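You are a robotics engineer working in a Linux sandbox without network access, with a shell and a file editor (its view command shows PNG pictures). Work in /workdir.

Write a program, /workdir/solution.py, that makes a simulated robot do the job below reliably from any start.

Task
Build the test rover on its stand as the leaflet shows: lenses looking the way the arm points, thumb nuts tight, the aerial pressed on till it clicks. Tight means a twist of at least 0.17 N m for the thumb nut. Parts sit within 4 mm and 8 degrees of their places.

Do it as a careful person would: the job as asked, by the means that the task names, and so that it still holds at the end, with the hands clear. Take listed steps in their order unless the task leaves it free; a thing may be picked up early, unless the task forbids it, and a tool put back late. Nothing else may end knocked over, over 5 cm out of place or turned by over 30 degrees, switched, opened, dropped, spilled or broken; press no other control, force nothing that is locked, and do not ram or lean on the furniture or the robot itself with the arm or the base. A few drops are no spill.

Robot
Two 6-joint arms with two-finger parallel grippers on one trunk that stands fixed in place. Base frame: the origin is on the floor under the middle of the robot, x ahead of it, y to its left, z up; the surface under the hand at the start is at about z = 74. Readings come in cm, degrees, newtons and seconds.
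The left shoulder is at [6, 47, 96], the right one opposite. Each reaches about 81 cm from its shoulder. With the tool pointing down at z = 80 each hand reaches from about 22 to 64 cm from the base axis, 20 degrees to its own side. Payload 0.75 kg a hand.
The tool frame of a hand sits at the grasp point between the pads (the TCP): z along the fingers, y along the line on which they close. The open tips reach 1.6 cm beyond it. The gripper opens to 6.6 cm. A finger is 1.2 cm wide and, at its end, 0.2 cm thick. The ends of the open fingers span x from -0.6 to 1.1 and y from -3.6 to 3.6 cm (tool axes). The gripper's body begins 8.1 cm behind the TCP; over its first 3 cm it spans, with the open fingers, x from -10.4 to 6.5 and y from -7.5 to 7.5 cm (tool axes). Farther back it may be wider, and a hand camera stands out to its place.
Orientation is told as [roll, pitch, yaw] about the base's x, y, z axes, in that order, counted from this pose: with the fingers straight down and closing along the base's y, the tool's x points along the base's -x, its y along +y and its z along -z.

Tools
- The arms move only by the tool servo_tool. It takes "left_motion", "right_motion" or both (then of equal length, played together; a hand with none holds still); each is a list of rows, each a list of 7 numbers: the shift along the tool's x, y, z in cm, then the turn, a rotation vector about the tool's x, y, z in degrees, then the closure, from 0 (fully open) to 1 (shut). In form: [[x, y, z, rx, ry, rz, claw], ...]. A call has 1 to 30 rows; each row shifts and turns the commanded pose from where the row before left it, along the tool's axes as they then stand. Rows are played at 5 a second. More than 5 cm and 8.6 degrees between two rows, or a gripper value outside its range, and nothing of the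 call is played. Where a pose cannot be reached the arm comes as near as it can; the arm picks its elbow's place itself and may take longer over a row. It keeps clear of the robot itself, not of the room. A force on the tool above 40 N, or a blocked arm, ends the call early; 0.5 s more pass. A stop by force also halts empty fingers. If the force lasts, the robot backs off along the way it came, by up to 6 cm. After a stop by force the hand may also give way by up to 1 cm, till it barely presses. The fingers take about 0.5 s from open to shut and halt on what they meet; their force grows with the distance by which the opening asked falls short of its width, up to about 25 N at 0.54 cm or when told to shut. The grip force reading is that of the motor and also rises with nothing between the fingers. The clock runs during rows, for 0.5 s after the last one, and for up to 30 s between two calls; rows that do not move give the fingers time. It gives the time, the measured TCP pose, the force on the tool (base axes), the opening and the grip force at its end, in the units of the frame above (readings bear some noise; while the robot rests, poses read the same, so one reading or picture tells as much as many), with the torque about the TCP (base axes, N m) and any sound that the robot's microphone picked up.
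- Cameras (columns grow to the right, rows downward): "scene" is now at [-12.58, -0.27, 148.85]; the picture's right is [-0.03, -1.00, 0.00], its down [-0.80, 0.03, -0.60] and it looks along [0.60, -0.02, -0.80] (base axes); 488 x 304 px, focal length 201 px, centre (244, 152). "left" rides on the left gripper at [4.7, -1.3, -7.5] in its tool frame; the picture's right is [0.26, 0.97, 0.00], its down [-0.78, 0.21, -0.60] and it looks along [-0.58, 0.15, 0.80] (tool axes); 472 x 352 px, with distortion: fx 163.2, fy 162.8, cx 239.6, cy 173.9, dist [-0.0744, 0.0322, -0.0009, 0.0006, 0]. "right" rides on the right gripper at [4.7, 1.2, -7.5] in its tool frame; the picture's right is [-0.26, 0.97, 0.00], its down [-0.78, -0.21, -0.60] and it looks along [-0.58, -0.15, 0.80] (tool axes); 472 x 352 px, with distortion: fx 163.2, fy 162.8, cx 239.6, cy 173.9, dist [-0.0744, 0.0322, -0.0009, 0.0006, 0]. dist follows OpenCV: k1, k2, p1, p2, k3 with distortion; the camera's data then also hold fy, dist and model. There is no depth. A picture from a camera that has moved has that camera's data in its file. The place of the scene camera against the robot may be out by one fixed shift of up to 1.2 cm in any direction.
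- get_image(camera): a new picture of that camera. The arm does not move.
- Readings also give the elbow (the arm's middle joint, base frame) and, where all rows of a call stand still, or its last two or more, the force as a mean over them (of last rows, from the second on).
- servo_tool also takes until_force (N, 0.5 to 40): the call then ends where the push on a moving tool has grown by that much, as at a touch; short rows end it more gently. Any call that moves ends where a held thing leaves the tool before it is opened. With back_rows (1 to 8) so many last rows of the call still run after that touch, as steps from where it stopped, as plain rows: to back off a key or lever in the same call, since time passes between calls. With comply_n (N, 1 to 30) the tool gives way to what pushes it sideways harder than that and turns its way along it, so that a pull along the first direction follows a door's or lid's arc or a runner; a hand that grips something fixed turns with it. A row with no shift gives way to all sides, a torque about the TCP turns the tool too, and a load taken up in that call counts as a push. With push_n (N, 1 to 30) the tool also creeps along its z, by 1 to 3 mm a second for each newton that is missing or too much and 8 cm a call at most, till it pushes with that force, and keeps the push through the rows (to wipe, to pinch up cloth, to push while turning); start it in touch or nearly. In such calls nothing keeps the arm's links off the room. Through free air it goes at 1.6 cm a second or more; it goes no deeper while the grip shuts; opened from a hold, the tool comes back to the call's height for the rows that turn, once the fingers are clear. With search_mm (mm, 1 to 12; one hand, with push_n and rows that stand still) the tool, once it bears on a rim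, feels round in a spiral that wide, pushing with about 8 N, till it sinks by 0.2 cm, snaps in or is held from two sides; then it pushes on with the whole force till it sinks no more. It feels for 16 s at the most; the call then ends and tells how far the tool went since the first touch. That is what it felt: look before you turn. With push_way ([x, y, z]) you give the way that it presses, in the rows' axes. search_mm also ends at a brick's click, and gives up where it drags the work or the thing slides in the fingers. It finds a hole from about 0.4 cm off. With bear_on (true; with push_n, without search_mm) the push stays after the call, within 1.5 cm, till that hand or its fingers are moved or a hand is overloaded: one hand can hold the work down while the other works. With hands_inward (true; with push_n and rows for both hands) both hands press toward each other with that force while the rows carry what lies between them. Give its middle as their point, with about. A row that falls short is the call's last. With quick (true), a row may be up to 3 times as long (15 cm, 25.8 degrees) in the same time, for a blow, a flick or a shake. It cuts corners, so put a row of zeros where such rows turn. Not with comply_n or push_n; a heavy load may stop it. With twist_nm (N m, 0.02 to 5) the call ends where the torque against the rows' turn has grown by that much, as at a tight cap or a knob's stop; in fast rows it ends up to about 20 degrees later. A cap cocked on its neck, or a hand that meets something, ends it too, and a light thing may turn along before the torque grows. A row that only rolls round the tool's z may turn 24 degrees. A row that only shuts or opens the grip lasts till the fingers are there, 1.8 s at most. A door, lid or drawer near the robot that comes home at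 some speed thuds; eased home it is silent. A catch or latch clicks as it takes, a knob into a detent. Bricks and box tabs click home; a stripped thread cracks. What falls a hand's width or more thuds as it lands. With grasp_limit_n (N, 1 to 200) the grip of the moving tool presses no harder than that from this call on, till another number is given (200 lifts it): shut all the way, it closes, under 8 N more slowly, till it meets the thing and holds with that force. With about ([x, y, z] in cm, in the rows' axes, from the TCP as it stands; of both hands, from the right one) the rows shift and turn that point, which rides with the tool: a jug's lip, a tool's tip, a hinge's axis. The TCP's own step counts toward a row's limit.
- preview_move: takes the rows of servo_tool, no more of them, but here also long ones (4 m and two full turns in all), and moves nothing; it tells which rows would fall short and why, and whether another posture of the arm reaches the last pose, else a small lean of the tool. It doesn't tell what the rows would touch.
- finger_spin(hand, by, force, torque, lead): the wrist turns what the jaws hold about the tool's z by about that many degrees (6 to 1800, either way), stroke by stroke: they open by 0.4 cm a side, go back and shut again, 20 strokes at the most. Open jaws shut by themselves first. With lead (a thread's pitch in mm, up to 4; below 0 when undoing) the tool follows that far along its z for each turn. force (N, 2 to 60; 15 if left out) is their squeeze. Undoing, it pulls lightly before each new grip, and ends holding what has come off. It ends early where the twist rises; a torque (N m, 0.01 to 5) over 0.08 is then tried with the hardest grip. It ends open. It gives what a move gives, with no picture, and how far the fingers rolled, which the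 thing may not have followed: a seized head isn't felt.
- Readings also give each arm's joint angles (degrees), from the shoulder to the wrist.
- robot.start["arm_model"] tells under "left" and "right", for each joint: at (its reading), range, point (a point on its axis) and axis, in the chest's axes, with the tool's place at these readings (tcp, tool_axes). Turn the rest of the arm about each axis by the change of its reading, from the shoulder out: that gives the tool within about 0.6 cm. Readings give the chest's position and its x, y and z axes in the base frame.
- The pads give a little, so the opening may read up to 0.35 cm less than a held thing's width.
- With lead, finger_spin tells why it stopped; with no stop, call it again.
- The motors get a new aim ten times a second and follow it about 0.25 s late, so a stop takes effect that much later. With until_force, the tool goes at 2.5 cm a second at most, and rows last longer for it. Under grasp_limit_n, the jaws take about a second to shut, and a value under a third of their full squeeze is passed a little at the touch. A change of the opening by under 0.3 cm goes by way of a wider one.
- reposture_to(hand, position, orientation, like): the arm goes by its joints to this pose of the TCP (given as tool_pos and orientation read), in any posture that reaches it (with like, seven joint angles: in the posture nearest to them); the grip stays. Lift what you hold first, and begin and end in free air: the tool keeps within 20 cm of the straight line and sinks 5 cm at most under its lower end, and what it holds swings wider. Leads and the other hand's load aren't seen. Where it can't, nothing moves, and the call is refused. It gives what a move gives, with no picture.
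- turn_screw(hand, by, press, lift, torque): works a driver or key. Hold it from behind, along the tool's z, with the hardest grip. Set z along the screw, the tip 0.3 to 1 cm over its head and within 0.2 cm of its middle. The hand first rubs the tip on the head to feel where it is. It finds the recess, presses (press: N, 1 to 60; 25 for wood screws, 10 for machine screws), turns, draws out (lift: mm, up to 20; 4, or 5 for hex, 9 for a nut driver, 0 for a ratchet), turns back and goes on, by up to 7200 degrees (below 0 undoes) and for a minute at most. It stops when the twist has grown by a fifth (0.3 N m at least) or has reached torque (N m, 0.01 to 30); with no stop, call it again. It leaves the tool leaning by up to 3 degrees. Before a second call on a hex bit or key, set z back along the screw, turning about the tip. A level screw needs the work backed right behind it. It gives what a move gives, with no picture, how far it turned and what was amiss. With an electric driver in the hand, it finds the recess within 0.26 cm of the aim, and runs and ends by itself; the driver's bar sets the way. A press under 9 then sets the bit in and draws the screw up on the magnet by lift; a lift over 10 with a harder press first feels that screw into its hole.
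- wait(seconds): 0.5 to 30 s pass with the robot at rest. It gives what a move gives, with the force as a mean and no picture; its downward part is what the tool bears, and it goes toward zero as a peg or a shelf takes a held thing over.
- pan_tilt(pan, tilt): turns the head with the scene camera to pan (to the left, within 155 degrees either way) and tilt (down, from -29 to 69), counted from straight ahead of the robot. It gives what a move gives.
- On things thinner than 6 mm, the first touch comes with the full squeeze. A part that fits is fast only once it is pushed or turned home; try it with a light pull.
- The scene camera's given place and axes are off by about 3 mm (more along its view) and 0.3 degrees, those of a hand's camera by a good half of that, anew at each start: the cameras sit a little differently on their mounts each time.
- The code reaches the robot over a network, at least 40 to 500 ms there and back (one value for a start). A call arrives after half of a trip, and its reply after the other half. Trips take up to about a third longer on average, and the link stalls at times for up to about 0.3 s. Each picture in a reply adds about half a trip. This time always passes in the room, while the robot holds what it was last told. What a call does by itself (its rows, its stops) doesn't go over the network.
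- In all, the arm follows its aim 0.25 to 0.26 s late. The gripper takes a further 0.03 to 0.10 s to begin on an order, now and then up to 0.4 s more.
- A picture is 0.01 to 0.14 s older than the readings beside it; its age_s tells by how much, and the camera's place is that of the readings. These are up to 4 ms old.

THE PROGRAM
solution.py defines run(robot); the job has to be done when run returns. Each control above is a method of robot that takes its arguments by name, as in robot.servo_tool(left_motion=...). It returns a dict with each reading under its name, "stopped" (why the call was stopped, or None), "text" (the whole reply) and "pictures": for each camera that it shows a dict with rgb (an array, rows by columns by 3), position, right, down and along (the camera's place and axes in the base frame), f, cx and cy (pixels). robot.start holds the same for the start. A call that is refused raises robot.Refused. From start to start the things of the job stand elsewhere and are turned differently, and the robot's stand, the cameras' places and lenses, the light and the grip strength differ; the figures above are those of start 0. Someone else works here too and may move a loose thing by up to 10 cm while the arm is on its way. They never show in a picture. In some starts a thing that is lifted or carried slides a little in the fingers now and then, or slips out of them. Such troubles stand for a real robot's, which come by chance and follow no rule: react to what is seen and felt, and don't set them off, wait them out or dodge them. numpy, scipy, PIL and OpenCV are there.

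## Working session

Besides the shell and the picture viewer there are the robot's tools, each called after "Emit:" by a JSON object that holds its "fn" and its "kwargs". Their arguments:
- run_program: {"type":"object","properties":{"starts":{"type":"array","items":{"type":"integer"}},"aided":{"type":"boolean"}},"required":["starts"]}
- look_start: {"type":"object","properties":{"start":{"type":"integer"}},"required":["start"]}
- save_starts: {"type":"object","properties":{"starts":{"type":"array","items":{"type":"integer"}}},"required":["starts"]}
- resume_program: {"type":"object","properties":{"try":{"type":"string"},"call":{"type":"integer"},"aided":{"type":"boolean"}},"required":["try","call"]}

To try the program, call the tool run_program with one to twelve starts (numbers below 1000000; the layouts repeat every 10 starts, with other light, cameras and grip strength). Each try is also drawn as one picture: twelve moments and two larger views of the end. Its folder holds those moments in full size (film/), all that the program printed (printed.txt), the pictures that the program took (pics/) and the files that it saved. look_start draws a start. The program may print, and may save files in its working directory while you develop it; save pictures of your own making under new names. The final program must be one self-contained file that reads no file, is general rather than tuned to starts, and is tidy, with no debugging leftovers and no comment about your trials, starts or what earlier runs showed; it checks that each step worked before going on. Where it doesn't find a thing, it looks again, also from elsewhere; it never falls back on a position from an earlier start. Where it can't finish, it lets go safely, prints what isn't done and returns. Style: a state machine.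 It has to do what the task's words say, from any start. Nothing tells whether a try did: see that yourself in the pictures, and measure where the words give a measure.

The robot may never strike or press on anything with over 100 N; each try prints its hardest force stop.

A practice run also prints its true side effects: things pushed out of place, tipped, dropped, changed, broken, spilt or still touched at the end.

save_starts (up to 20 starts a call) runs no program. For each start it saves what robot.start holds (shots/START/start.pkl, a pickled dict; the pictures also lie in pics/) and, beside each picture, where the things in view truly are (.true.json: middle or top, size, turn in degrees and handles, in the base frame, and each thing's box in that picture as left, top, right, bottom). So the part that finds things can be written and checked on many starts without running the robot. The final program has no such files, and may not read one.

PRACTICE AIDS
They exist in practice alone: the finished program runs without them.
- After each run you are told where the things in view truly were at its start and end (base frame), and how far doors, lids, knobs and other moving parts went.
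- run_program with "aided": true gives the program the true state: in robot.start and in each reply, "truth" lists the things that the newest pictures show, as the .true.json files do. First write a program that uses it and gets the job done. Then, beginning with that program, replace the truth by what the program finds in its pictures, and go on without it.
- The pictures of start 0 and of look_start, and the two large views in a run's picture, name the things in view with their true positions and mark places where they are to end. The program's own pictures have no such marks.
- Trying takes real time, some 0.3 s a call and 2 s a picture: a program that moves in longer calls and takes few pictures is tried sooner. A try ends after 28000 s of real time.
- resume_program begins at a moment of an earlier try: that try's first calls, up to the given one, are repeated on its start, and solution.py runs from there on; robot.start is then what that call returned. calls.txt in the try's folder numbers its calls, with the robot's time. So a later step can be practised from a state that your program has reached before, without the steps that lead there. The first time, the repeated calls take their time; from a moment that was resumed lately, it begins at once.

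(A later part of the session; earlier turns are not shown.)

```bash
cd /workdir; cat dev/harness.py; cat dev/l2 dev/sm; cat dev/ed.py; ls dev
```

```text
# development wrapper: logging, truth-based finding, checkpoints
import sys,os,pickle,time,json,glob,traceback; sys.path.insert(0,'/workdir/dev')
from rover import *
import rover
np.set_printoptions(precision=2,suppress=True,linewidth=220)
K={'rover chassis':CHASSIS,'wheel leg':LEG,'rover battery':BATTERY,'rover computer':COMPUTER,'rover deck':DECK,'solar wing':WING,'camera mast':MAST,'camera head':HEAD,'dish aerial':DISH,'coring arm':CORER,'thumb nut':NUT,'whip aerial':WHIP}
KINDS={k.name:k for k in list(K.values())+[NUT,WHIP]}
T0=time.time(); G={'n':0,'pic':0,'truth':None,'B':None,'t':0}; LOG=[]
def say(*a): print('[%d %ds %ds]'%(G['n'],G['t'],time.time()-T0),*a,flush=True)
class Spy:
    def __init__(s,r): s.r=r; s.start=r.start; s.Refused=r.Refused
    def __getattr__(s,k):
        def f(**a):
            r=getattr(s.r,k)(**a); G['n']+=1; G['t']=r.get('time',G['t'])
            if r.get('truth'):
                old=[t for t in G['truth'] or [] if t['name'] not in [x['name'] for x in r['truth']] or (t['name'] in('wheel leg','solar wing') and t not in r['truth'])]; G['truth']=r['truth']+old[:30]
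            if G['t']>G.get('until',9999): raise SystemError
            if k=='get_image': G['last']=r['pictures'][a['camera']]
            if r.get('stopped'): say('STOPPED',r['stopped'])
            odd=[l for l in r['text'].split('\n') if l and not l.startswith(('left_','right_','time','chest','head pan','left joints','right joints','truth','stops so far','stopped in'))]
            if odd and k!='get_image': say('TEXT',odd)
            return r
        return f
def tw(a,b,p): t=twist_between(a,b,p); return np.r_[np.degrees(t[:3]).round(1),t[3:]]
def true_of(part):
    c=[t for t in G['truth'] or [] if K.get(t['name']) is part.kind]
    if not c or G['B'] is None: return ''
    p=carry(G['B'],part.centre); t=min(c,key=lambda t:norm(t['centre']-p))
    return 'est-true %s yaw %.0f/%.0f tilt %.0f/%.0f'%(p-t['centre'],np.degrees(np.arctan2(part.pose[1,0],part.pose[0,0])),t['yaw'],np.degrees(np.arccos(min(1,part.pose[2,2]))),t['tilt'])
def wrap(cls,name):
    def deco(f):
        old=getattr(cls,name); setattr(cls,name,lambda s,*a,**k:f(old,s,*a,**k))
    return deco
@wrap(Mover,'send')
def _(old,s,arm,aims,*a,**k):
    q0,a0=arm.joints,arm.aim
    try: return old(s,arm,aims,*a,**k)
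    finally: LOG.append(dict(n=G['n'],side=arm.side,q0=q0,a0=a0,aims=np.array(aims),q=arm.joints,held=arm.part and arm.part.name,by=sys._getframe(2).f_code.co_name,F=s.reply[arm.side+'_contact_force'],M=s.reply[arm.side+'_moment']))
def force(s,arm): return 'F%s M%s'%(np.round(s.reply[arm.side+'_contact_force']).astype(int),np.array(s.reply[arm.side+'_moment']))
@wrap(Mover,'approach')
def _(old,s,arm,tools):
    try: old(s,arm,tools)
    finally: say('    approach',arm.side[0],'err',tw(tools[-1],arm.tool,tools[-1][:3,3]))
@wrap(Mover,'step')
def _(old,s,arm,t):
    old(s,arm,t); d=G.get('way')
    if d: G['trail'].append('%d,%d,%d'%tuple((100*(d.part.pose-d.target)[:3,3]).round()))
@wrap(Descent,'sink')
def _(old,s,floor,give):
    G['way'],G['trail']=s,['(%d)'%(100*s.height)]
    try: r=old(s,floor,give)
    finally: G['way']=None
    say('    sink',s.arm.side[0],'to %d,%d'%tuple((100*(s.tool_at(0)-s.target@s.arm.grip)[:2,3]).round()),':',' '.join(G['trail']),'lag %.2f/%.2f'%(s.lag,give),tw(s.target,s.part.pose,EZ)[:3]); return r
@wrap(Mover,'aim_at')
def _(old,s,arm,aim):
    q0,a0=arm.joints,arm.aim
    try: return old(s,arm,aim)
    finally: LOG.append(dict(n=G['n'],side=arm.side,q0=q0,a0=a0,aims=np.array([aim]),q=arm.joints,held=arm.part and arm.part.name,by='aim',F=s.reply[arm.side+'_contact_force'],M=s.reply[arm.side+'_moment']))
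def seat_err():
    b=G['builder']
    if not b.part or not b.job: return ''
    e=tw(b.world.nearest_seat(b.job,b.part.pose),b.part.pose,b.part.pose[:3,3]); return 'seat%s'%e if norm(e[3:5])<2 else ''
@wrap(Mover,'wiggle')
def _(old,s,arm,*a): old(s,arm,*a); say('    wiggle',a,force(s,arm),seat_err())
@wrap(Mover,'press')
def _(old,s,arm,p,n): old(s,arm,p,n); say('    press',n,force(s,arm),seat_err())
@wrap(Mover,'travel')
def _(old,s,arm,q): old(s,arm,q); say('    travel',arm.side,q.round().astype(int),'dq',arm.joints-q)
OBSERVE=World.observe
@wrap(World,'observe')
def _(old,s,arm,view):
    b=G.get('builder'); part=b and b.part; p0=view.pose; q0=part and part.pose; c=old(s,arm,view); G['pic']+=1
    say('    look',G['pic'],arm.side,'none' if c is None else '%.2f'%c.backing()[0],'cam %.1f %.2f'%(angle_between(p0,view.pose),norm(p0[:3,3]-view.centre)),
        *(['%.2f/%d'%c.backing(part),'moved',tw(q0,part.pose,part.centre),true_of(part)] if part and c and part in c.bodies else []))
    pickle.dump(dict(pic=G['last'],side=arm.side,pose=view.pose,prior=p0,past=np.packbits(view.past_fingers),mount=view.mount,tool=arm.tool,width=arm.width,n=G['n'],truth=G['truth'],B=G['B'],focus=part and part in s.parts and s.parts.index(part),
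        parts=[(p.name,p.pose,bool(s.holder(p)),p.job is not None) for p in s.parts]),open('p%03d.pkl'%G['pic'],'wb'))
    return c
@wrap(Planner,'route')
def _(old,s,most=3):
    t=time.time(); c,r=old(s,most)
    if most: say('  route %.1f (%.1fs)'%(c,time.time()-t),[(x.arm.side,float(x.width),'HERE SEAT REST AIR'.split()[x.station.role],'tilt %.0f'%np.degrees(np.arccos(-(x.station.pose@x.grip)[2,2]))) for x in r])
    return c,r
class P(pickle.Pickler):
    def persistent_id(s,o):
        if isinstance(o,Spy): return ('robot',)
        if isinstance(o,Kind): return ('kind',o.name)
        if isinstance(o,Shape): return ('shape',next((k for k,v in KINDS.items() if v.shape is o),None))
class U(pickle.Unpickler):
    def persistent_load(s,i): return G.get('robot') if i[0]=='robot' else KINDS[i[1]] if i[0]=='kind' else i[1] and KINDS[i[1]].shape
def restore(f):
    b,state,g=U(open(f,'rb')).load(); G.update(g); w=World([],b.world.arms[0].root@inverse(b.world.arms[0].shoulder)); b.world.fixed,b.world.beyond=w.fixed,w.beyond; G['builder']=b
    for o in b.world.parts+[b]:
        if o.job: o.job=min((j for st in LEAFLET for j in st if j.kind is o.job.kind),key=lambda j:abs(j.x-o.job.x)+abs(j.y-o.job.y))
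    return b,getattr(b,state)
def watch(b):
    for nm in 'survey choose search inspect plan pick hand_over set_down rake fit tighten click check recover finish'.split():
        if hasattr(Builder,nm):
            def f(old,s,*a,nm=nm):
                if s.world and not a: P(open('ck_%04d_%s.pkl'%(G['n'],nm),'wb')).dump((s,nm,{k:G[k] for k in('n','pic','B')}))
                say(nm.upper(),s.part and s.part.name,['','aside','rake'][s.purpose],s.job and s.job[2:4],*a)
                if G.get('stop') and G['stop'](s,nm): return None
                r=old(s,*a)
                if nm=='check' and s.part.job: say('  SEATED?',s.part.name,tw(s.world.nearest_seat(s.job,s.part.pose),s.part.pose,s.part.pose[:3,3]))
                return r
            wrap(Builder,nm)(f)
@wrap(Scout,'admit')
def _(old,s,p,g):
    old(s,p,g); say('  admit',p.name,p.centre.round(1),'%.2f'%g.backing,true_of(p) or 'up %.2f'%p.pose[2,2])
def truth_of(s):
    seen={}
    for c in ['scene','left','right']:
        for t in json.load(open(f'/workdir/shots/{s%10}/pics/000_{c}.true.json'))['things']: seen[(t['name'],tuple(t['centre']))]=t
    return list(seen.values())
def bench_of(s):
    d=[t for t in truth_of(s) if t['name']=='rover deck'][0]['centre']; return shift(d[0]-4.5,d[1]+34,75)
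def world_of(s,start):
    Bi=inverse(bench_of(s)); w=World([Arm(h,start,Bi) for h in('left','right')],Bi)
    for t in truth_of(s):
        k=K[t['name']]; w.add(Part(k,Bi@shift(*t['centre'])@turn(EZ,t['yaw'])@turn(EY,t['tilt'])@shift(*-k.shape.middle)),RESTING); w.parts[-1].odd=t['tilt']>0
    return w
def tr(t):
    say('TROUBLE',t,'in',[f.name for f in traceback.extract_tb(t.__traceback__) if 'rover' in f.filename][1:])
    G['tr']=G.get('tr',0)+1
    if G['tr']>G.get('most',99): raise SystemError
rover.DEV_TROUBLE=tr; rover.DEV_SAY=say
@wrap(Scout,'find_in_hand')
def _(old,s,arm,v):
    g=arm.grip; r=old(s,arm,v); say('    in_hand',r,tw(np.eye(4),inverse(g)@arm.grip,np.zeros(3)),np.array([d[0] for d in DEV[-5:]])); return r
def main(robot,begin=None,resume=None,stop=None):
    G['robot']=spy=Spy(robot); G['stop']=stop; s=int(os.getcwd().split('start')[-1].split('_')[0]); G['B']=bench_of(s); G['s']=s
    watch(None)
    try:
        if resume: b,state=restore(resume)
        else: G['builder']=b=Builder(spy); state=None
        if begin: state=begin(b) or state
        b.run(state or b.survey)
    except Exception: print(traceback.format_exc()[-1500:])
    pickle.dump(LOG,open('moves.pkl','wb')); say('END cpu %.0f'%time.process_time()); print(' '*G.get('pad',3000))
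def skipping(skip):
    old=World.open_steps; World.open_steps=lambda s:[st for st in old(s) if not any(st[0] in LEAFLET[i] for i in skip)]
def side_view(b,o,p,elev,dist=13,seen=()):
    C=frame(Rotation.random(9000,random_state=1).as_matrix(),p)@shift(z=-dist)@turn(EX,-18); q=o.solve(C@inverse(o.mount)); d=unit(C[:,:3,3]-p)
    c=strain(q)+abs(q-o.joints).max(1)/100+10*abs(d[:,2]-elev)+sum(4*np.maximum(d@e,0)**2 for e in seen)
    for i in np.argsort(c)[:300]:
        if np.isfinite(c[i]) and clearance(b.world.obstacles(),*o.balls(q[i],6.6),3)>1.5: b.mover.open(o,6.6); b.mover.travel(o,q[i]); b.mover.look(o); say('SHOWN',G['pic']); return d[i]
def by_truth(b):
    b.world=world_of(G['s'],b.robot.start); b.mover=Mover(b.robot,b.world)
    b.scout=Scout(b.mover)
    for a in b.world.arms: b.mover.look(a)
    return b.choose
def no_tighten():
    def f(old,s): s.part.fast=True; s.part.kind.proud_dev=1; say('(tighten skipped)'); return s.choose
    wrap(Builder,'tighten')(f)
def go_on(n=5):
    old=World.open_steps
    def f(s):
        b=G.get('builder'); held=b and b.world and b.world.holder(b.part)
        return list(filter(None,([j for j in st if not b or b.troubles[j]<n or (held and j==b.job)] for st in old(s))))
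    World.open_steps=f; rover.MOST_TROUBLES=n
#!/bin/bash
cd /workdir/dev; ./lg $1 $2 $3 200 | grep -vE "${4:-travel|PLAN|CHOOSE|RECOVER}" | sed -E 's/est-true/e/; s/ cam / c/; s/ M\[[^]]*\]//; s/ (left|right) / \1 /; s/moved /m/; s/ yaw / y/; s/ tilt / t/' | cut -c1-140
#!/bin/bash
# sm run : short summary of a run
cd /workdir/dev; ./lg $1 ${2:-0} ${3:-99999} 150 | grep -E "TROUBLE|TEXT|SEATED|END|SEARCH|in_hand True|${4:-XXX}" | grep -v "stops so far"
d=$(ls -d /workdir/runs/${1%%s*}*start${1##*s} | tail -1); grep -v "^\[" $d/printed.txt | grep -v "^ *$" | tail -${5:-7} | cut -c1-160
import glob,re
def path(k): return glob.glob(f'/workdir/src/{k}*.py')[0] if str(k)[0].isdigit() else f'/workdir/dev/{k}.py'
def rep(k,a,b):
    f=path(k); s=open(f).read(); assert s.count(a)==1,(k,s.count(a),a); open(f,'w').write(s.replace(a,b))
def span(s,name):
    lo=0
    for nm in name.split('.'):
        m=re.compile(r'^( *)(def|class) '+nm+r'\b',re.M).search(s,lo); assert m,name; lo=m.start()
    ind=len(m.group(1)); e=re.compile(r'\n\s*\n(?= {0,%d}\S)|\n(?= {0,%d}\S)|\n*\Z'%(ind,ind)).search(s,m.end())
    return lo,e.start()
def fn(k,name,new):
    f=path(k); s=open(f).read(); a,b=span(s,name); new=new.strip('\n')
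    open(f,'w').write(s[:a]+new+s[b:] if new else s[:a].rstrip('\n')+s[b:])
def after(k,name,new):
    f=path(k); s=open(f).read(); a,b=span(s,name); open(f,'w').write(s[:b]+('\n\n' if s[a]==' ' else '\n\n\n')+new.strip('\n')+s[b:])
if __name__=='__main__':
    import sys
    for n in sys.argv[1:]:
        for f in sorted(glob.glob('/workdir/src/*.py')):
            s=open(f).read()
            try: a,b=span(s,n); print(s[a:b])
            except AssertionError: pass
__pycache__
ba.py
ba2.py
base0.py
build.py
ck.py
col.py
dbg.py
dry.py
dv.py
ed.py
em.py
fr.py
fr2.py
geo.py
harness.py
ins.py
l2
last.sh
lg
mont.py
mv.py
oldadjust.py
plot.py
py
refit.py
reinit.py
rover.py
see.py
sets.py
sf.py
sm
t1.py
t2.py
t3.py
t4.py
tf.py
top.py
up.py
```

```bash
cd /workdir/dev; for s in 100 104 105 106; do ./sm 036s$s 0 9999 XXX 3 | cut -c1-150; echo; done
```

```text
303 in_hand True [-4. 16.6 -1.4 -.01 -.17 -.18] [.43 .41 .71 .7 .63]
304 TROUBLE it has turned in the fingers in ['set_down', 'lower', 'watch']
360 TROUBLE stopped in row 1 (right hand): the held thing left the tool; the commanded pose is now the measured one in ['fit', 'lower', 'travel', 'tra
411 SEATED? chassis [0. -.2 .3 -.01 -.06 .04]
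520 SEATED? wheel leg [-.1 1.6 -.5 .04 .06 .04]
622 SEATED? wheel leg [-.4 2. -.6 -.03 .04 .09]
687 SEATED? wheel leg [.4 -1.8 .1 -.02 -.03 -.13]
734 SEATED? wheel leg [.7 -1.6 0. .06 -.06 -.08]
763 END cpu 149
    if G['t']>G.get('until',9999): raise SystemError
                                   ^^^^^^^^^^^^^^^^^
SystemError

90 in_hand True [-2.7 -16.8 -3.9 .38 -.05 -.37] [.35 .72 .66 .65 .47]
91 TROUBLE it has turned in the fingers in ['set_down', 'lower', 'watch']
250 SEATED? chassis [.1 .2 -0. -.07 -.1 -.01]
315 SEATED? wheel leg [.1 2.2 -.3 .01 -.02 .07]
425 SEATED? wheel leg [.1 1.4 -.2 .01 .01 .11]
460 SEATED? wheel leg [-.2 2.4 .4 -.04 -.02 .14]
499 SEATED? wheel leg [-.2 -2.5 .1 -.11 -.02 .18]
537 SEATED? wheel leg [.4 -1.8 .6 .01 .04 -.04]
584 SEATED? wheel leg [.7 -1.8 .9 0. .02 -.04]
639 SEATED? battery [1.2 -1.2 .1 .09 .11 0.]
686 SEATED? computer [-.4 -1.4 .2 .05 -.01 .11]
739 SEATED? coring arm [1.7 -2.6 -.4 .21 .06 .05]
755 END cpu 158
    if G['t']>G.get('until',9999): raise SystemError
                                   ^^^^^^^^^^^^^^^^^
SystemError

51 TROUBLE something is in the way in ['set_down', 'lower', 'approach']
57 TROUBLE something is in the way in ['set_down', 'lower', 'approach']
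147 TROUBLE the part is not where it was in ['inspect']
310 SEATED? chassis [0. .1 -.1 -.08 -.1 -.01]
419 SEATED? wheel leg [-1.4 1.3 -.4 0. .05 .09]
532 SEATED? wheel leg [.9 -1.1 .9 -.02 .02 .09]
599 SEATED? wheel leg [.5 2.3 -1.1 .08 0. .09]
661 SEATED? wheel leg [-.1 -2. .7 -.02 .03 .13]
682 TROUBLE something is in the way in ['fit', 'lower', 'approach']
762 SEATED? wheel leg [-.4 -1.7 -.2 .05 -.06 -.06]
762 SEARCH None (7.8, 5.53)
802 TROUBLE the part is not where it was in ['inspect']
802 SEARCH None (7.8, 5.53)
884 SEATED? battery [.3 .2 0. .03 .05 .02]
931 SEATED? computer [1.6 .1 -0. -.03 .1 .08]
1005 TEXT ['right hand out of reach, approached as far as the arm can: row 1 (row 1: the arm would meet the other arm; short by .3 cm and .0 degrees)'
1005 TROUBLE the arm fell short in ['fit', 'lower', 'push_home', 'sink', 'step', 'aim_at', 'send', 'call']
1009 END cpu 186
    if G['t']>G.get('until',9999): raise SystemError
                                   ^^^^^^^^^^^^^^^^^
SystemError

421 SEATED? chassis [-0. -.3 -0. -.13 .11 .06]
496 SEATED? wheel leg [.1 1.2 -.9 -.03 .07 .09]
538 SEATED? wheel leg [-.6 1.3 .3 .03 -.04 .01]
576 SEATED? wheel leg [.3 1.6 .5 .03 -.02 .03]
621 SEATED? wheel leg [1.1 -1.6 -.5 -.01 -.04 .11]
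688 SEATED? wheel leg [-1.2 -2. .3 .03 .01 .04]
735 SEATED? wheel leg [.6 -1.7 -.3 .02 -.08 -.1]
779 SEATED? battery [-.4 -.4 .2 -.03 -.01 .06]
943 SEATED? computer [.7 -.5 -.3 -.05 .07 .04]
993 END cpu 183
    if G['t']>G.get('until',9999): raise SystemError
                                   ^^^^^^^^^^^^^^^^^
SystemError
```

```bash
cd /workdir/runs/036_start104; ls | grep -v pkl | head -20; head -30 calls.txt | cut -c1-200; tail -3 printed.txt | cut -c1-100; grep -c look printed.txt; grep "END" printed.txt
```

```text
calls.txt
film
film.png
pics
printed.txt
solution.py
1 0.9 s get_image
2 1.9 s get_image
3 3.5 s reposture_to
4 5.9 s servo_tool
5 7.2 s reposture_to
6 9.4 s servo_tool
7 10.0 s get_image
8 12.4 s servo_tool
9 12.9 s get_image
10 16.8 s servo_tool
11 20.4 s servo_tool
12 20.9 s get_image
13 23.7 s servo_tool
14 24.2 s get_image
15 26.6 s servo_tool
16 27.1 s get_image
17 31.1 s servo_tool
18 33.6 s servo_tool
19 34.1 s get_image
20 36.6 s servo_tool
21 37.2 s get_image
22 39.7 s servo_tool
23 40.2 s get_image
24 42.3 s servo_tool
25 42.9 s get_image
26 45.4 s servo_tool
27 46.0 s get_image
28 79.0 s servo_tool
29 82.5 s servo_tool
30 83.0 s get_image

[755 1400s 1192s] END cpu 158
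                                                                                                    
211
[755 1400s 1192s] END cpu 158
```

```bash
cd /workdir/runs/036_start104; grep -E "^\[(42[5-9]|4[3-5][0-9]|460) " printed.txt | cut -c1-170
```

```text
[425 835s 723s]     look 122 right 0.88 cam 0.1 0.07 0.93/89 moved [ 0.2   0.3  -0.3  -0.06 -0.02  0.16] 
[425 835s 723s]   SEATED? wheel leg [ 0.1   1.4  -0.2   0.01  0.01  0.11]
[425 835s 723s] CHOOSE wheel leg  (0, 5.53)
[425 835s 724s] PLAN wheel leg  (7.8, 5.53)
[425 835s 724s]   route 10.8 (0.0s) [('right', 2.15, 'SEAT', 'tilt 52')]
[425 835s 724s] PICK wheel leg  (7.8, 5.53)
[426 844s 727s]     travel right [ 39  46  65 -22  22  26] dq [-0.06 -0.23  0.21 -0.64  0.03  0.57]
[427 844s 728s]     look 123 right 0.80 cam 0.2 0.12 0.81/88 moved [-0.2  -0.4   0.1  -0.05 -0.07  0.  ] 
[429 847s 730s]     approach r err [-0.2  -0.2   0.   -0.01  0.07  0.04]
[430 847s 730s]     look 124 right 0.83 cam 0.2 0.06 0.86/91 moved [-0.   -0.3   0.2  -0.    0.    0.01] 
[433 852s 732s]     approach r err [ 0.1  -0.2  -0.    0.01 -0.11 -0.05]
[436 857s 737s]     look 125 right 0.92 cam 0.2 0.07 0.89/107 moved [ 1.1  -0.   -1.5   0.06  0.12 -0.09] 
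[436 857s 737s] PLAN wheel leg  (7.8, 5.53)
[436 857s 737s]   route 2.8 (0.0s) [('right', 2.08, 'SEAT', 'tilt 52')]
[436 857s 737s] FIT wheel leg  (7.8, 5.53)
[437 862s 740s]     travel right [  5  30  90  62  26 -78] dq [ 0.12 -0.29  0.38 -0.31 -0.06  0.3 ]
[438 862s 741s]     look 126 right 0.88 cam 0.2 0.07 0.90/105 moved [-0.3   0.2  -0.4  -0.   -0.06  0.01] 
[441 867s 744s]     approach r err [ 0.    0.3   0.   -0.06  0.02 -0.07]
[442 867s 745s]     look 127 right 0.89 cam 0.2 0.05 0.89/92 moved [-0.1   0.1  -0.2  -0.02 -0.05  0.01] 
[449 877s 753s]     sink r to 0,0 : (354) 7,3,315 -4,1,265 -8,-10,239 -2,-14,199 12,-3,181 8,-1,146 6,-1,115 lag 0.00/0.45 [-0.2 -0.2 -0.1]
[450 877s 754s]     look 128 right 0.88 cam 0.1 0.02 0.90/69 moved [-0.1  -0.    0.8  -0.08 -0.03  0.02] 
[455 884s 762s]     sink r to 0,0 : (120) -7,-6,76 -12,-4,21 -9,-7,0 4,-5,-10 15,-4,-18 lag 0.87/0.59 [ 0.3 -0.7  0.4]
[456 884s 763s]     look 129 right 0.87 cam 0.3 0.07 0.86/57 moved [-1.    2.3  -0.6  -0.23 -0.06  0.08] 
[456 884s 763s] CHECK wheel leg  (7.8, 5.53)
[460 890s 768s]     look 130 right 0.88 cam 0.2 0.07 0.85/81 moved [ 0.3   0.8   0.9  -0.1  -0.02  0.09] 
[460 890s 768s]   SEATED? wheel leg [-0.2   2.4   0.4  -0.04 -0.02  0.14]
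[460 890s 768s] CHOOSE wheel leg  (7.8, 5.53)
[460 890s 769s] PLAN wheel leg  (0, -5.53)
[460 890s 769s]   route 7.1 (0.1s) [('right', 2.15, 'SEAT', 'tilt 45')]
[460 890s 769s] PICK wheel leg  (0, -5.53)
```

```bash
cd /workdir/dev; ./lg 036s105 0 46 150 | grep -E "admit|look|TROU" | cut -c1-110; cat see.py | head -40; cat sf.py | head -40
```

```text
1 look 1 left .79 cam 3.2 1.16
2 look 2 right .85 cam 2.5 .18
7 look 3 right .82 cam .2 .10
9 look 4 right .75 cam .3 .06
12 look 5 left .72 cam 1.2 .59
14 look 6 left .71 cam .3 .44
16 look 7 left .68 cam .3 .09
19 look 8 right .86 cam .0 .12
21 look 9 right .80 cam .1 .18
23 look 10 right .76 cam .5 .23
25 look 11 right .77 cam .2 .13
27 look 12 right .81 cam .2 .09
27 admit chassis [-14. 31.4 3.2] .88 up 1.00
27 admit deck [4.4 -34. 1.3] .98 up 1.00
27 admit solar wing [-8.7 -24.5 1.7] .85 up 1.00
27 admit solar wing [-9.2 -39.6 1.8] .88 up 1.00
27 admit wheel leg [.8 40. 5.4] .88 up 1.00
27 admit wheel leg [7.2 24. 5.4] .78 up 1.00
27 admit wheel leg [-2.2 28.9 5.4] .78 up 1.00
27 admit wheel leg [-10.7 9.1 4.6] .90 up 1.00
27 admit wheel leg [-6.5 48.2 3.7] .63 up 1.00
27 admit wheel leg [-29.7 9.4 5.] .67 up .99
27 admit battery [-21.3 -43.8 1.5] .92 up 1.00
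27 admit computer [.5 -17.1 1.4] .91 up 1.00
27 admit coring arm [-17.3 -18.6 .9] .93 up .00
27 admit dish [-11.2 -6.7 2.2] .91 up 1.00
27 admit mast [-17. 16. 5.8] .79 up 1.00
27 admit red aerial [-17. -8. 4.] .95 up 1.00
27 admit camera head [-19.6 5.8 1.7] .91 up 1.00
27 admit thumb nut [-25.1 25.8 -.1] .92 up 1.00
27 admit thumb nut [8.2 -4.8 .9] .92 up 1.00
30 look 13 left .77 cam .3 .14
32 look 14 left .74 cam .4 .26
34 look 15 left .79 cam .4 .27
34 admit wheel leg [-2.2 28.9 5.2] .80 up 1.00
37 look 16 left .75 cam .3 .30 .87/104 moved [-.3 -.1 -.4 -0. .02 -.08] 
40 look 17 left .74 cam .0 .05 .84/105 moved [.1 .3 -0. -.04 -.02 .04] 
46 look 18 left .73 cam .0 .06 .83/56 moved [-1.4 -1.6 -.9 .02 -.16 .03] 
# see.py run ids... [c=half] [d=0] [S=scale] [n=cols] [N=size] [at=x,y,z] [top=rows]
from dv import *
KINDS={k.name:k for k in vars(rover).copy().values() if isinstance(k,Kind)}
def rundir(r): return r if '/' in r else sorted(glob.glob('/workdir/runs/*start'+r[1:]) if r[0]=='s' else glob.glob('/workdir/runs/'+r+'*'))[-1]
W=World([])
def pic(run,i):
    d=load('%s/p%03d.pkl'%(run,i)); v=View(d['pic'],d['pose']); v.d=d
    if 'past' in d: v.open=np.unpackbits(d['past']).reshape(v.open.shape)
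    v.hide_fingers(d.get('mount',inverse(d['tool'])@d['pose']),d['width'])
    return v,[Part(KINDS[p[0]],p[1]) for p in d['parts']]
if __name__=='__main__':
    o=dict(a.split('=') for a in sys.argv if '=' in a); a=[a for a in sys.argv[1:] if '=' not in a]; run=rundir(a[0]); ims=[]
    for i in a[1:]:
        if ':' in i: r,i=i.split(':'); run=rundir(r)
        v,parts=pic(run,int(i)); f=v.d['focus']; crop=None
        if 'c' in o: crop=(eval(o['at']) if 'at' in o else carry(parts[f].pose,eval(o['lp'])) if 'lp' in o else parts[f].centre,float(o['c']),int(o.get('N',400)))
        S=float(o.get('S',1.5)) if not crop else min(8,crop[2]/(2*crop[1]*v.focal/abs(v.project(np.array(crop[0],float))[1])))
        im=overlay(v,W.fixed+parts,S=S,crop=crop,dots=o.get('d')!='0')
        if not crop: im=im[:int(S*int(o.get('top',260)))].copy()
        ims.append(lab(im,i))
    sheet(ims,min(len(ims),int(o.get('n',4 if 'c' in o else 2))))
# sf.py run x,y,z half : crops of all survey views round a point, with found parts
from see import *
ims=[]
for spec in sys.argv[1:]:
    r,p,h=spec.split(':'); run=rundir(r); p=np.array(eval(p),float); parts=[Part(KINDS[n],T) for n,T in load(run+'/found.pkl')]; c=[]
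    for i in range(1,13):
        if not os.path.exists(run+'/p%03d.pkl'%i): continue
        v,_=pic(run,i); px,d=v.project(p)
        if d>1 and (v.pick(v.open,px)>0): c.append((norm(v.centre-p),i,v))
    for _,i,v in sorted(c)[:3]: ims.append(lab(overlay(v,W.fixed+parts,S=6,crop=(p,abs(float(h)),250),dots=float(h)>0),i))
sheet(ims,6)
```

```bash
cd /workdir/dev; ./py see.py 036_start105 3 4 5 6 7 S=1 n=3 top=352 d=0
```

```text
(no output)
```

View /workdir/tmp/a.png

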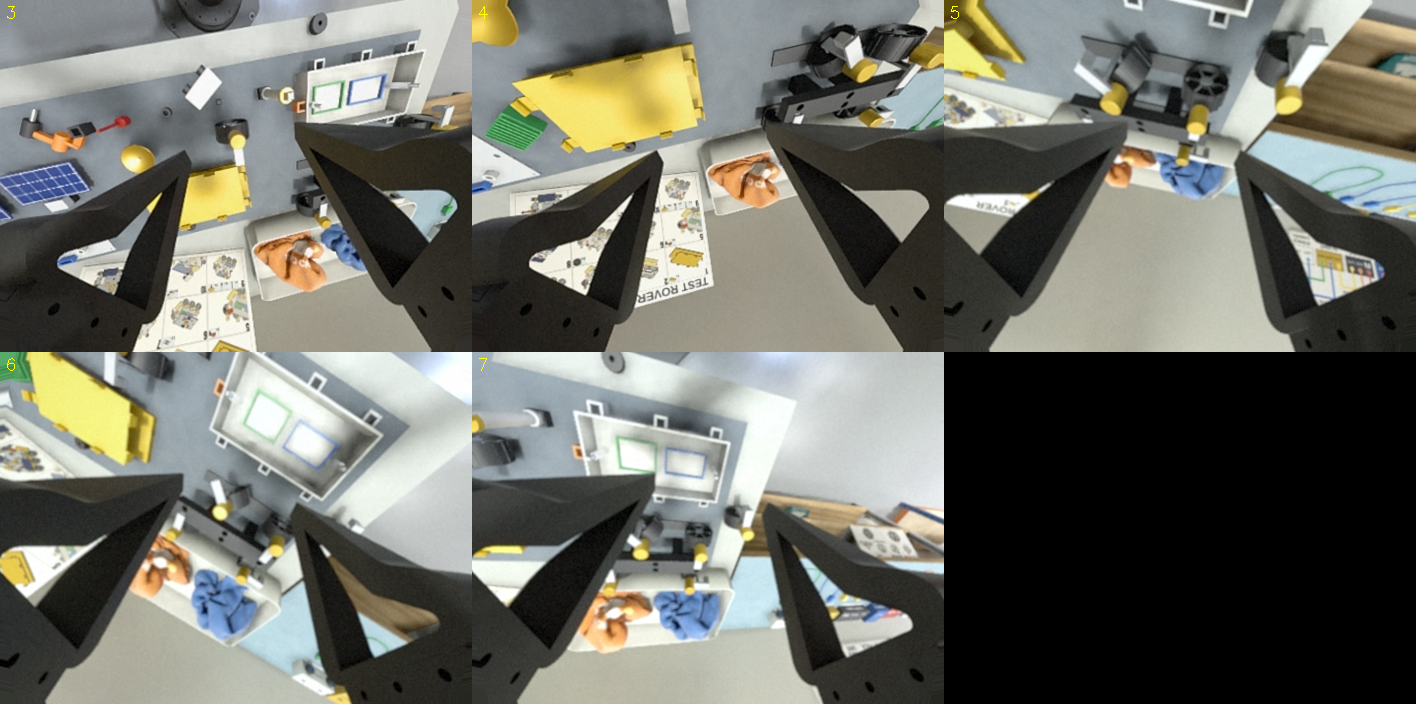

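```bash
cd /workdir/dev; ./l2 036s106 27 421 "travel|look|approach|PLAN|CHOOSE|wiggle" | cut -c1-150
```

```text
31 admit wheel leg [-1.9 38.8 5.1] .85 up 1.00
31 PICK wheel leg aside (-.44, -.48)
43 SET_DOWN wheel leg aside (-.44, -.48)
59 sink l to 0,0 : (349) 16,-3,329 10,4,287 0,8,247 -9,1,212 -1,-4,197 16,8,163 18,14,140 lag .05/0.30 [.2 -.2 0.]
66 sink l to 0,0 : (137) 18,7,93 17,9,51 15,7,9 19,6,-4 32,1,-4 lag .73/0.45 [.6 -.6 -.2]
73 INSPECT wheel leg aside (-.44, -.48)
78 admit wheel leg [1.2 48.8 3.7] .91 up 1.00
78 PICK wheel leg aside (-.44, -.48)
90 SET_DOWN wheel leg aside (-.44, -.48)
105 sink l to 0,0 : (344) 13,-13,320 3,-5,282 -5,1,228 2,2,203 9,9,187 15,7,168 15,2,137 lag .13/0.30 [0. -.5 -0.]
111 sink l to 0,0 : (130) 14,1,92 16,0,45 13,1,8 22,-2,-2 lag .48/0.45 [.4 -.5 -.4]
118 INSPECT camera head aside (-.44, -.48)
123 admit camera head [-14.1 10.5 1.6] .97 up 1.00
123 PICK camera head aside (-.44, -.48)
136 SET_DOWN camera head aside (-.44, -.48)
148 sink r to 0,0 : (165) -17,5,117 6,1,76 -4,-6,34 -11,-9,1 16,20,1 23,36,0 lag .54/0.30 [.7 -.3 .2]
152 INSPECT thumb nut aside (-.44, -.48)
156 admit thumb nut [10.4 .7 .8] .94 up 1.00
156 route inf (0.2s) []
156 route 5.2 (0.1s) [('left', 1.4, 'SEAT', 'tilt 45')]
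156 PICK mast rake (-.44, -.48)
169 in_hand False [0. 0. 0. 0. 0. 0.] [.25 .55 .38 .38 .57]
169 route 2.5 (0.0s) [('left', 1.26, 'SEAT', 'tilt 44')]
169 RAKE mast rake (-.44, -.48)
185 admit thumb nut [10.3 -2.4 .9] .95 up 1.00
185 route 6.7 (0.0s) [('left', 1.26, 'SEAT', 'tilt 47')]
185 RAKE mast rake (-.44, -.48)
199 admit thumb nut [10.3 -2.7 .9] .94 up 1.00
199 route 9.2 (0.0s) [('left', 1.26, 'SEAT', 'tilt 46')]
199 RAKE mast rake (-.44, -.48)
214 admit thumb nut [10.3 -2.7 .9] .96 up 1.00
214 route 8.3 (0.0s) [('left', 1.26, 'SEAT', 'tilt 47')]
214 RAKE mast rake (-.44, -.48)
228 admit thumb nut [10.4 -2.7 .9] .96 up 1.00
228 route 9.3 (0.0s) [('left', 1.26, 'SEAT', 'tilt 46')]
228 RAKE mast rake (-.44, -.48)
242 admit thumb nut [10.3 -2.7 .9] .96 up 1.00
242 route 9.1 (0.0s) [('left', 1.26, 'SEAT', 'tilt 47')]
242 RAKE mast rake (-.44, -.48)
256 admit thumb nut [10.3 -2.7 .9] .96 up 1.00
256 route 8.5 (0.0s) [('left', 1.26, 'SEAT', 'tilt 47')]
256 RAKE mast rake (-.44, -.48)
271 admit thumb nut [10.3 -2.8 .9] .96 up 1.00
271 route 9.5 (0.0s) [('left', 1.26, 'SEAT', 'tilt 46')]
271 RAKE mast rake (-.44, -.48)
285 admit thumb nut [10.3 -2.7 .9] .95 up 1.00
285 SET_DOWN mast aside (-.44, -.48)
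288 in_hand False [0. 0. 0. 0. 0. 0.] [.49 .5 .26 .27 .48]
293 in_hand False [0. 0. 0. 0. 0. 0.] [.64 .61 .47 .52 .46]
300 sink l to 0,0 : (332) -22,6,280 7,0,243 1,1,199 1,-2,164 2,-3,141 1,-4,117 2,-4,86 lag .03/0.90 [.1 -.3 -.8]
302 in_hand False [0. 0. 0. 0. 0. 0.] [.57 .54 .28 .43 .26]
307 sink l to 0,0 : (92) 2,8,43 2,7,10 5,5,-8 10,0,-9 19,-6,-11 lag 1.14/1.05 [1. -.4 -.3]
314 INSPECT thumb nut aside (-.44, -.48)
319 admit thumb nut [9.1 9.6 .9] .87 up 1.00
319 PICK thumb nut aside (-.44, -.48)
331 SET_DOWN thumb nut aside (-.44, -.48)
342 sink l to 0,0 : (155) 0,10,108 -3,-5,65 -11,-8,27 8,-11,15 9,-10,15 lag .46/0.30 [-.6 -.2 .3]
346 INSPECT thumb nut aside (-.44, -.48)
352 admit thumb nut [10.3 -2.7 .9] .95 up 1.00
352 route 20.1 (2.7s) [('right', 2.5, 'SEAT', 'tilt 33')]
352 PICK thumb nut aside (-.44, -.48)
365 SET_DOWN thumb nut aside (-.44, -.48)
377 sink r to 0,0 : (154) -15,-1,99 18,5,66 -6,-9,24 -15,-7,0 -2,-2,-4 2,-1,-5 lag .54/0.30 [-.1 0. .1]
381 INSPECT chassis (-.44, -.48)
386 admit chassis [-16.5 35.2 3.2] .90 up 1.00
386 route .6 (0.1s) [('left', .3, 'SEAT', 'tilt 15')]
386 PICK chassis (-.44, -.48)
398 route .4 (0.0s) [('left', .25, 'SEAT', 'tilt 15')]
398 FIT chassis (-.44, -.48)
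410 sink l to 0,0 : (191) -26,20,139 3,0,108 2,5,44 lag .00/0.38 [-.1 -.1 .2]
414 sink l to 0,0 : (37) 4,2,27 6,3,12 lag .58/0.53 [-.2 -.4 0.]
416 CHECK chassis (-.44, -.48)
421 SEATED? chassis [-0. -.3 -0. -.13 .11 .06]
```

```bash
cd /workdir/dev; ./l2 036s106 779 943 "travel|approach|PLAN|CHOOSE|wiggle" | cut -c1-130
```

```text
779 look 224 right .87 c.1 .03 .99/77 m[-1.2 -.3 .1 -0. -.07 .04] 
779 SEATED? battery [-.4 -.4 .2 -.03 -.01 .06]
779 INSPECT computer (3.8, 0)
782 look 225 right .77 c.3 .12
784 look 226 right .77 c.4 .10
784 admit computer [-20.1 -48.2 1.2] .87 up .96
784 route 3.5 (0.2s) [('right', 4.2, 'SEAT', 'tilt 22')]
784 PICK computer (3.8, 0)
786 look 227 right .90 c.3 .07 .89/80 m[-1.8 -1.5 -.3 .04 -.05 .04] 
789 look 228 right .87 c.1 .03 .84/73 m[-.6 -.3 -.2 -.01 .02 -.01] 
795 look 229 right .89 c.1 .01 .96/65 m[-.9 .2 -.1 .06 -.12 -.08] 
795 route 3.0 (0.1s) [('right', 4.12, 'SEAT', 'tilt 23')]
795 FIT computer (3.8, 0)
797 look 230 right .85 c.1 .06 .72/64 m[-.2 .4 0. .01 .03 .06] 
801 look 231 right .81 c.0 .06 .82/64 m[-.1 .7 0. .02 .01 -.05] 
802 look 232 left .86 c.1 .03 .61/57 m[.1 -.1 0. -.01 .02 -.01] 
808 sink r to 0,0 : (222) -7,-15,132 7,4,105 15,16,78 8,13,82 10,14,81 13,21,80 lag 1.02/0.90 [.5 -.4 .1]
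809 look 233 right .81 c.1 .03 .86/64 m[.4 0. .2 -0. -.01 .03] 
810 look 234 left .87 c.0 .02 .64/38 m[-.2 -.6 .2 .01 .04 .01] 
820 sink r to 0,0 : (161) -4,13,136 -1,-6,103 8,-5,85 3,-7,50 0,-9,37 1,-7,37 3,-2,34 5,-1,33 lag .95/0.90 [.3 -.3 .1]
821 look 235 right .82 c.1 .04 .86/63 m[.8 -0. -.1 .01 -.02 -.02] 
822 look 236 left .88 c.1 .01 .58/33 m[-.2 -.6 .2 -.01 .03 -0.] 
832 sink r to -5,-5 : (148) -5,-4,119 -10,-1,86 3,-8,52 4,-8,30 5,-8,30 9,-3,31 8,-3,30 8,-2,30 lag 1.18/0.90 [.7 -.2 -.2]
833 look 237 right .82 c.1 .04 .88/63 m[.2 .2 -.1 0. -.02 .02] 
834 look 238 left .88 c.0 .01 .55/30 m[-.4 -.3 .2 -.01 .04 .01] 
834 sink r to -5,-5 : (34) lag 1.18/1.05 [.5 -.2 0.]
836 look 239 right .82 c.1 .04 .87/63 m[-.6 0. -.3 -0. -.04 -.02] 
837 look 240 left .88 c.1 .03 .58/31 m[-.2 -.3 .1 -.02 .03 .01] 
844 sink r to -5,-5 : (56) 7,-3,31 8,-2,30 8,-2,31 10,-1,30 11,-1,30 lag 1.11/1.05 [.5 -.4 -.1]
846 look 241 right .81 c.0 .03 .85/63 m[-1.3 .3 .2 .02 -.07 -0.] 
847 look 242 left .87 c.0 .03 .58/29 m[-.4 -.3 .1 -.04 .03 .01] 
854 sink r to -5,-5 : (34) 6,0,33 6,0,33 9,0,32 10,1,30 11,1,31 lag 1.09/1.05 [.8 -.3 .1]
856 look 243 right .82 c.1 .04 .82/63 m[-.3 .5 .1 .02 -.07 -.02] 
857 look 244 left .86 c.0 .02 .64/28 m[-.6 -.2 0. -0. .05 .03] 
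869 sink r to -10,-5 : (148) -4,-16,129 -1,9,116 -5,-4,78 -8,-11,36 -7,-11,34 -4,-8,34 -2,2,35 2,6,34 lag 1.15/0.90 [.7 -.2 .3]
870 look 245 right .80 c.1 .05 .82/59 m[.4 .2 0. -.01 -.05 -.04] 
871 look 246 left .85 c.0 .02 .56/33 m[-.5 -.2 .1 -.02 .03 .01] 
871 sink r to -10,-5 : (33) lag 1.15/1.05 [.5 -.1 .5]
873 look 247 right .80 c.0 .05 .86/42 m[-.7 .3 -.9 -.01 -.06 -.03] 
874 look 248 left .86 c.0 .03 .59/31 m[-.6 -.1 .2 -.01 .02 .02] 
881 sink r to -10,-5 : (33) 4,-1,30 4,-1,29 5,0,29 8,-1,27 9,0,27 lag 1.09/1.05 [.8 -0. .2]
883 look 249 right .81 c.0 .05 .87/44 m[-.8 -.4 -.6 -.03 -.07 -.03] 
884 look 250 left .85 c.0 .02 .74/30 m[-.8 .2 .2 -.01 .01 .02] 
891 sink r to -10,-5 : (27) -1,-3,29 1,-3,28 2,-2,27 3,-2,27 4,-1,26 lag 1.09/1.05 [.7 0. .2]
893 look 251 right .83 c.1 .05 .89/42 m[-1.5 -.1 0. .02 -.07 -0.] 
894 look 252 left .86 c.0 .02 .72/30 m[-.6 .1 .2 -.04 .01 .01] 
905 sink r to -15,5 : (153) -3,2,129 -21,1,80 -5,-5,47 -6,-7,33 -5,-7,29 -3,-6,28 0,-4,26 lag .91/0.90 [.3 -.1 -0.]
906 look 253 right .87 c.2 .04 .89/42 m[.6 -.2 0. .04 .04 -.01] 
907 look 254 left .87 c.1 .02 .75/30 m[-.3 .1 .1 -.04 .01 .01] 
908 sink r to -15,5 : (29) 2,-2,25 lag 1.15/1.05 [.6 -.1 0.]
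910 look 255 right .88 c.2 .03 .91/41 m[-1.7 -.1 -.1 .02 -.03 -.01] 
911 look 256 left .86 c.1 .05 .71/30 m[-.5 .1 0. -.04 -.01 .02] 
918 sink r to -15,5 : (24) 0,-5,25 1,-4,24 2,-3,24 3,-3,23 4,-3,22 lag 1.09/1.05 [.6 .1 .1]
920 look 257 right .88 c.2 .08 .89/42 m[-1. -.2 -.5 .03 -.09 -.01] 
921 look 258 left .88 c.1 .06 .77/28 m[-.6 .2 .2 -.03 .02 .01] 
928 sink r to -15,5 : (24) 1,-2,25 1,-2,25 2,-1,24 4,0,23 4,0,23 lag 1.10/1.05 [.7 0. 0.]
930 look 259 right .87 c.1 .05 .88/44 m[-.8 -.8 -.3 .03 -.06 -.01] 
931 look 260 left .88 c.1 .05 .78/29 m[-.8 .5 .2 -.03 .01 .03] 
933 CHECK computer (3.8, 0)
938 look 261 right .80 c1.6 .91 .96/55 m[-1.8 2.7 -.8 -.29 -.93 .21] 
941 look 262 right .78 c1.4 .41 .97/28 m[.4 -1.9 -.6 -.34 -.18 -.06] 
943 look 263 right .76 c.7 .37 .90/38 m[2.2 -.7 .4 -.04 -.02 -.31] 
943 SEATED? computer [.7 -.5 -.3 -.05 .07 .04]
943 INSPECT coring arm (10.53, 0)
```

```bash
cd /workdir/dev; ./l2 036s106 169 214 "PLAN|CHOOSE|wiggle" | cut -c1-130; ./py ed.py stand_model rack_model table_model holders_model keep_out; grep -n "STAND_AT\b.*=\|_SPAN =" ../src/30*
```

```text
169 look 51 left .81 c.2 .06 .54/45 m[-2.4 -1.6 -4.5 -.04 .02 -.09] 
169 in_hand False [0. 0. 0. 0. 0. 0.] [.25 .55 .38 .38 .57]
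169 route 2.5 (0.0s) [('left', 1.26, 'SEAT', 'tilt 44')]
169 RAKE mast rake (-.44, -.48)
170 travel left [-41 56 46 12 36 -23] dq [.07 -.08 -.18 -.3 .27 .35]
171 travel right [25 62 49 76 52 -13] dq [-.03 .02 -.81 -.43 .22 .69]
172 look 52 left .93 c.3 .04 .87/16 m[2.3 1.7 3.5 -.04 -.05 .04] 
173 look 53 right .78 c.2 .19 .88/23 m[-0. .1 -.2 .02 .03 -.02] 
174 travel right [0 -25 100 0 100 -12] dq [.54 .13 -.27 -.15 .22 .37]
176 look 54 left .93 c.4 .13 .88/15 m[-.5 -.2 1. .01 0. -.08] 
179 approach l err [0. -.1 -.4 .05 .03 .02]
182 travel right [26 57 44 28 63 48] dq [-.03 -.22 -.28 .02 .16 .03]
183 look 55 right .89 c.3 .10 .52/27 m[.2 .7 -.1 -.02 -.01 .08] 
184 travel right [28 60 39 22 64 32] dq [-.19 -.1 -.37 .33 .29 -.09]
185 look 56 right .84 c.2 .02 .60/41 m[0. .3 .1 .01 -.05 .01] 
185 admit thumb nut [10.3 -2.4 .9] .95 up 1.00
185 route 6.7 (0.0s) [('left', 1.26, 'SEAT', 'tilt 47')]
185 RAKE mast rake (-.44, -.48)
186 travel right [0 -25 100 0 100 32] dq [.25 -.58 -.03 -.12 .5 .05]
187 travel left [-42 60 39 9 35 -18] dq [.16 .34 -.01 -.46 .07 .15]
188 look 57 left .92 c.1 .10 .90/15 m[-.4 -.2 .2 .02 .1 .01] 
190 look 58 left .90 c.1 .09 .88/15 m[-.1 -.1 .3 0. .09 0.] 
193 approach l err [.3 .2 -0. -.16 .11 -.33]
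196 travel right [27 52 51 19 60 72] dq [-.1 .4 -1.39 .1 .77 -.07]
197 look 59 right .93 c.3 .08 .00/0 m[0. 0. 0. -0. 0. 0.] 
198 travel right [27 62 34 16 70 35] dq [.01 .05 -.68 -.22 .51 .18]
199 look 60 right .88 c.5 .15 .00/0 m[0. 0. 0. -0. 0. 0.] 
199 admit thumb nut [10.3 -2.7 .9] .94 up 1.00
199 route 9.2 (0.0s) [('left', 1.26, 'SEAT', 'tilt 46')]
199 RAKE mast rake (-.44, -.48)
200 travel right [0 -25 100 0 100 36] dq [.01 -.17 .01 -.09 .07 .05]
201 travel left [-42 62 35 8 37 -17] dq [.16 -.06 .86 .05 -.28 -.31]
202 look 61 left .92 c.1 .12 .89/15 m[-.2 .2 .4 .01 .1 .05] 
204 look 62 left .89 c.1 .12 .89/16 m[0. .2 -.1 .01 .12 .01] 
207 approach l err [-.3 .1 .1 -.01 -.07 .02]
211 travel right [27 48 60 20 51 28] dq [.07 -.66 .86 .3 -.56 -.35]
212 look 63 right .83 c.1 .09 .34/27 m[-0. .3 .4 .04 -.16 -.09] 
213 travel right [28 55 48 15 59 34] dq [.06 -.38 .28 -0. .03 -.14]
214 look 64 right .83 c.3 .03 .24/14 m[0. .1 -.1 .02 -.01 .03] 
214 admit thumb nut [10.3 -2.7 .9] .96 up 1.00
214 route 8.3 (0.0s) [('left', 1.26, 'SEAT', 'tilt 47')]
214 RAKE mast rake (-.44, -.48)
def stand_model():
    top = 4.46
    guide = (box(YELLOW, 0.85, (0, 0.33), (top - 0.33, top + 0.46))
             + put(shift(0, 0, top + 0.35) @ turn(EX, -23.04), box(YELLOW, 0.95, (0, 0.10), (0, 0.79))))
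    solids = box(YELLOW, 4.46, 10.95, (0, 1.05)) + box(YELLOW, 5.50, 9.21, (top - 0.27, top))
    for half_turn, side in itertools.product((0, 180), (-1, 1)):
        solids += put(turn(EZ, half_turn) @ shift(side * 3.20, 10.14),
                      guide + box(YELLOW, 0.83, (-1, 0), (top - 0.30, top)))
        solids += put(turn(EZ, half_turn + 90) @ shift(side * 3.88, 5.13), guide)
    for side in (-1, 1):
        solids += at(0, side * 6.01, rod(METAL, 1.21, (1, top - 1 / 10)))
    return at(*STAND_AT, solids)
def rack_model():
    top = 8.12
    solids = box(BLACK, 1.58, 9.95, (5.99, top))
    for side in (-1, 1):
        solids += at(0, side * 3.98, box(BLACK, 1.15, 1.16, (0, 7)))
        solids += at(side * 4.68, 0, box(BLACK, 1.10, 9.46, (0, 0.41)))
    return at(4, 32, solids)
def table_model():
    return (box(TABLE, (-26.5, 60), 60, (-4, -1)) + box(BROWN, *MAT_SPAN.T, (-1, -0.1))
            + box(MAT, *MAT_SPAN.T, (-0.1, 0)))
def holders_model():
    solids = (at(-17, 16, walls(BLACK, 0.93, 0.93, 0.33, (0, 1.52)))
              + at(-16.98, 8.02, box(BLACK, 0.40, 0.41, (0, 0.96)))
              + at(-16.99, -0.98, rod(BLACK, 0.79, (0, 1.17)))
              + at(-16.98, -13.99, walls(BLACK, 0.84, 0.84, 0.30, (0, 3.13))))
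    slot = at(-5.28, 0, walls(BLACK, 0.64, 1.51, 0.30, (0, 1.63)))
    return solids + at(0, -49 / 2, slot) + at(0, -39, slot)
def keep_out(base):
    """The room that the basket, the leaflet and the robot's own platform take."""
    return (box(UNKNOWN, (13, 45), (8, 60), (-1, 10.5))
            + put(shift(18, 0, -1) @ turn(EY, 26), box(UNKNOWN, (0, 20), (-45, 5), (0, 32)))
            + put(base, box(UNKNOWN, (-10, 18), 60, (70, 85.3))))
5:MAT_SPAN = np.array([(-22, -46.5), (12, 45.5)])
6:TABLE_SPAN = np.array([(-29, -53), (24, 56)])
7:STAND_AT = (-0.44, -0.48)
```

```bash
cd /workdir/dev; ./py see.py 036_start106 55 56 58 59 60 62 63 64 c=8 at=9,-1,1 N=350
```

```text
(no output)
```

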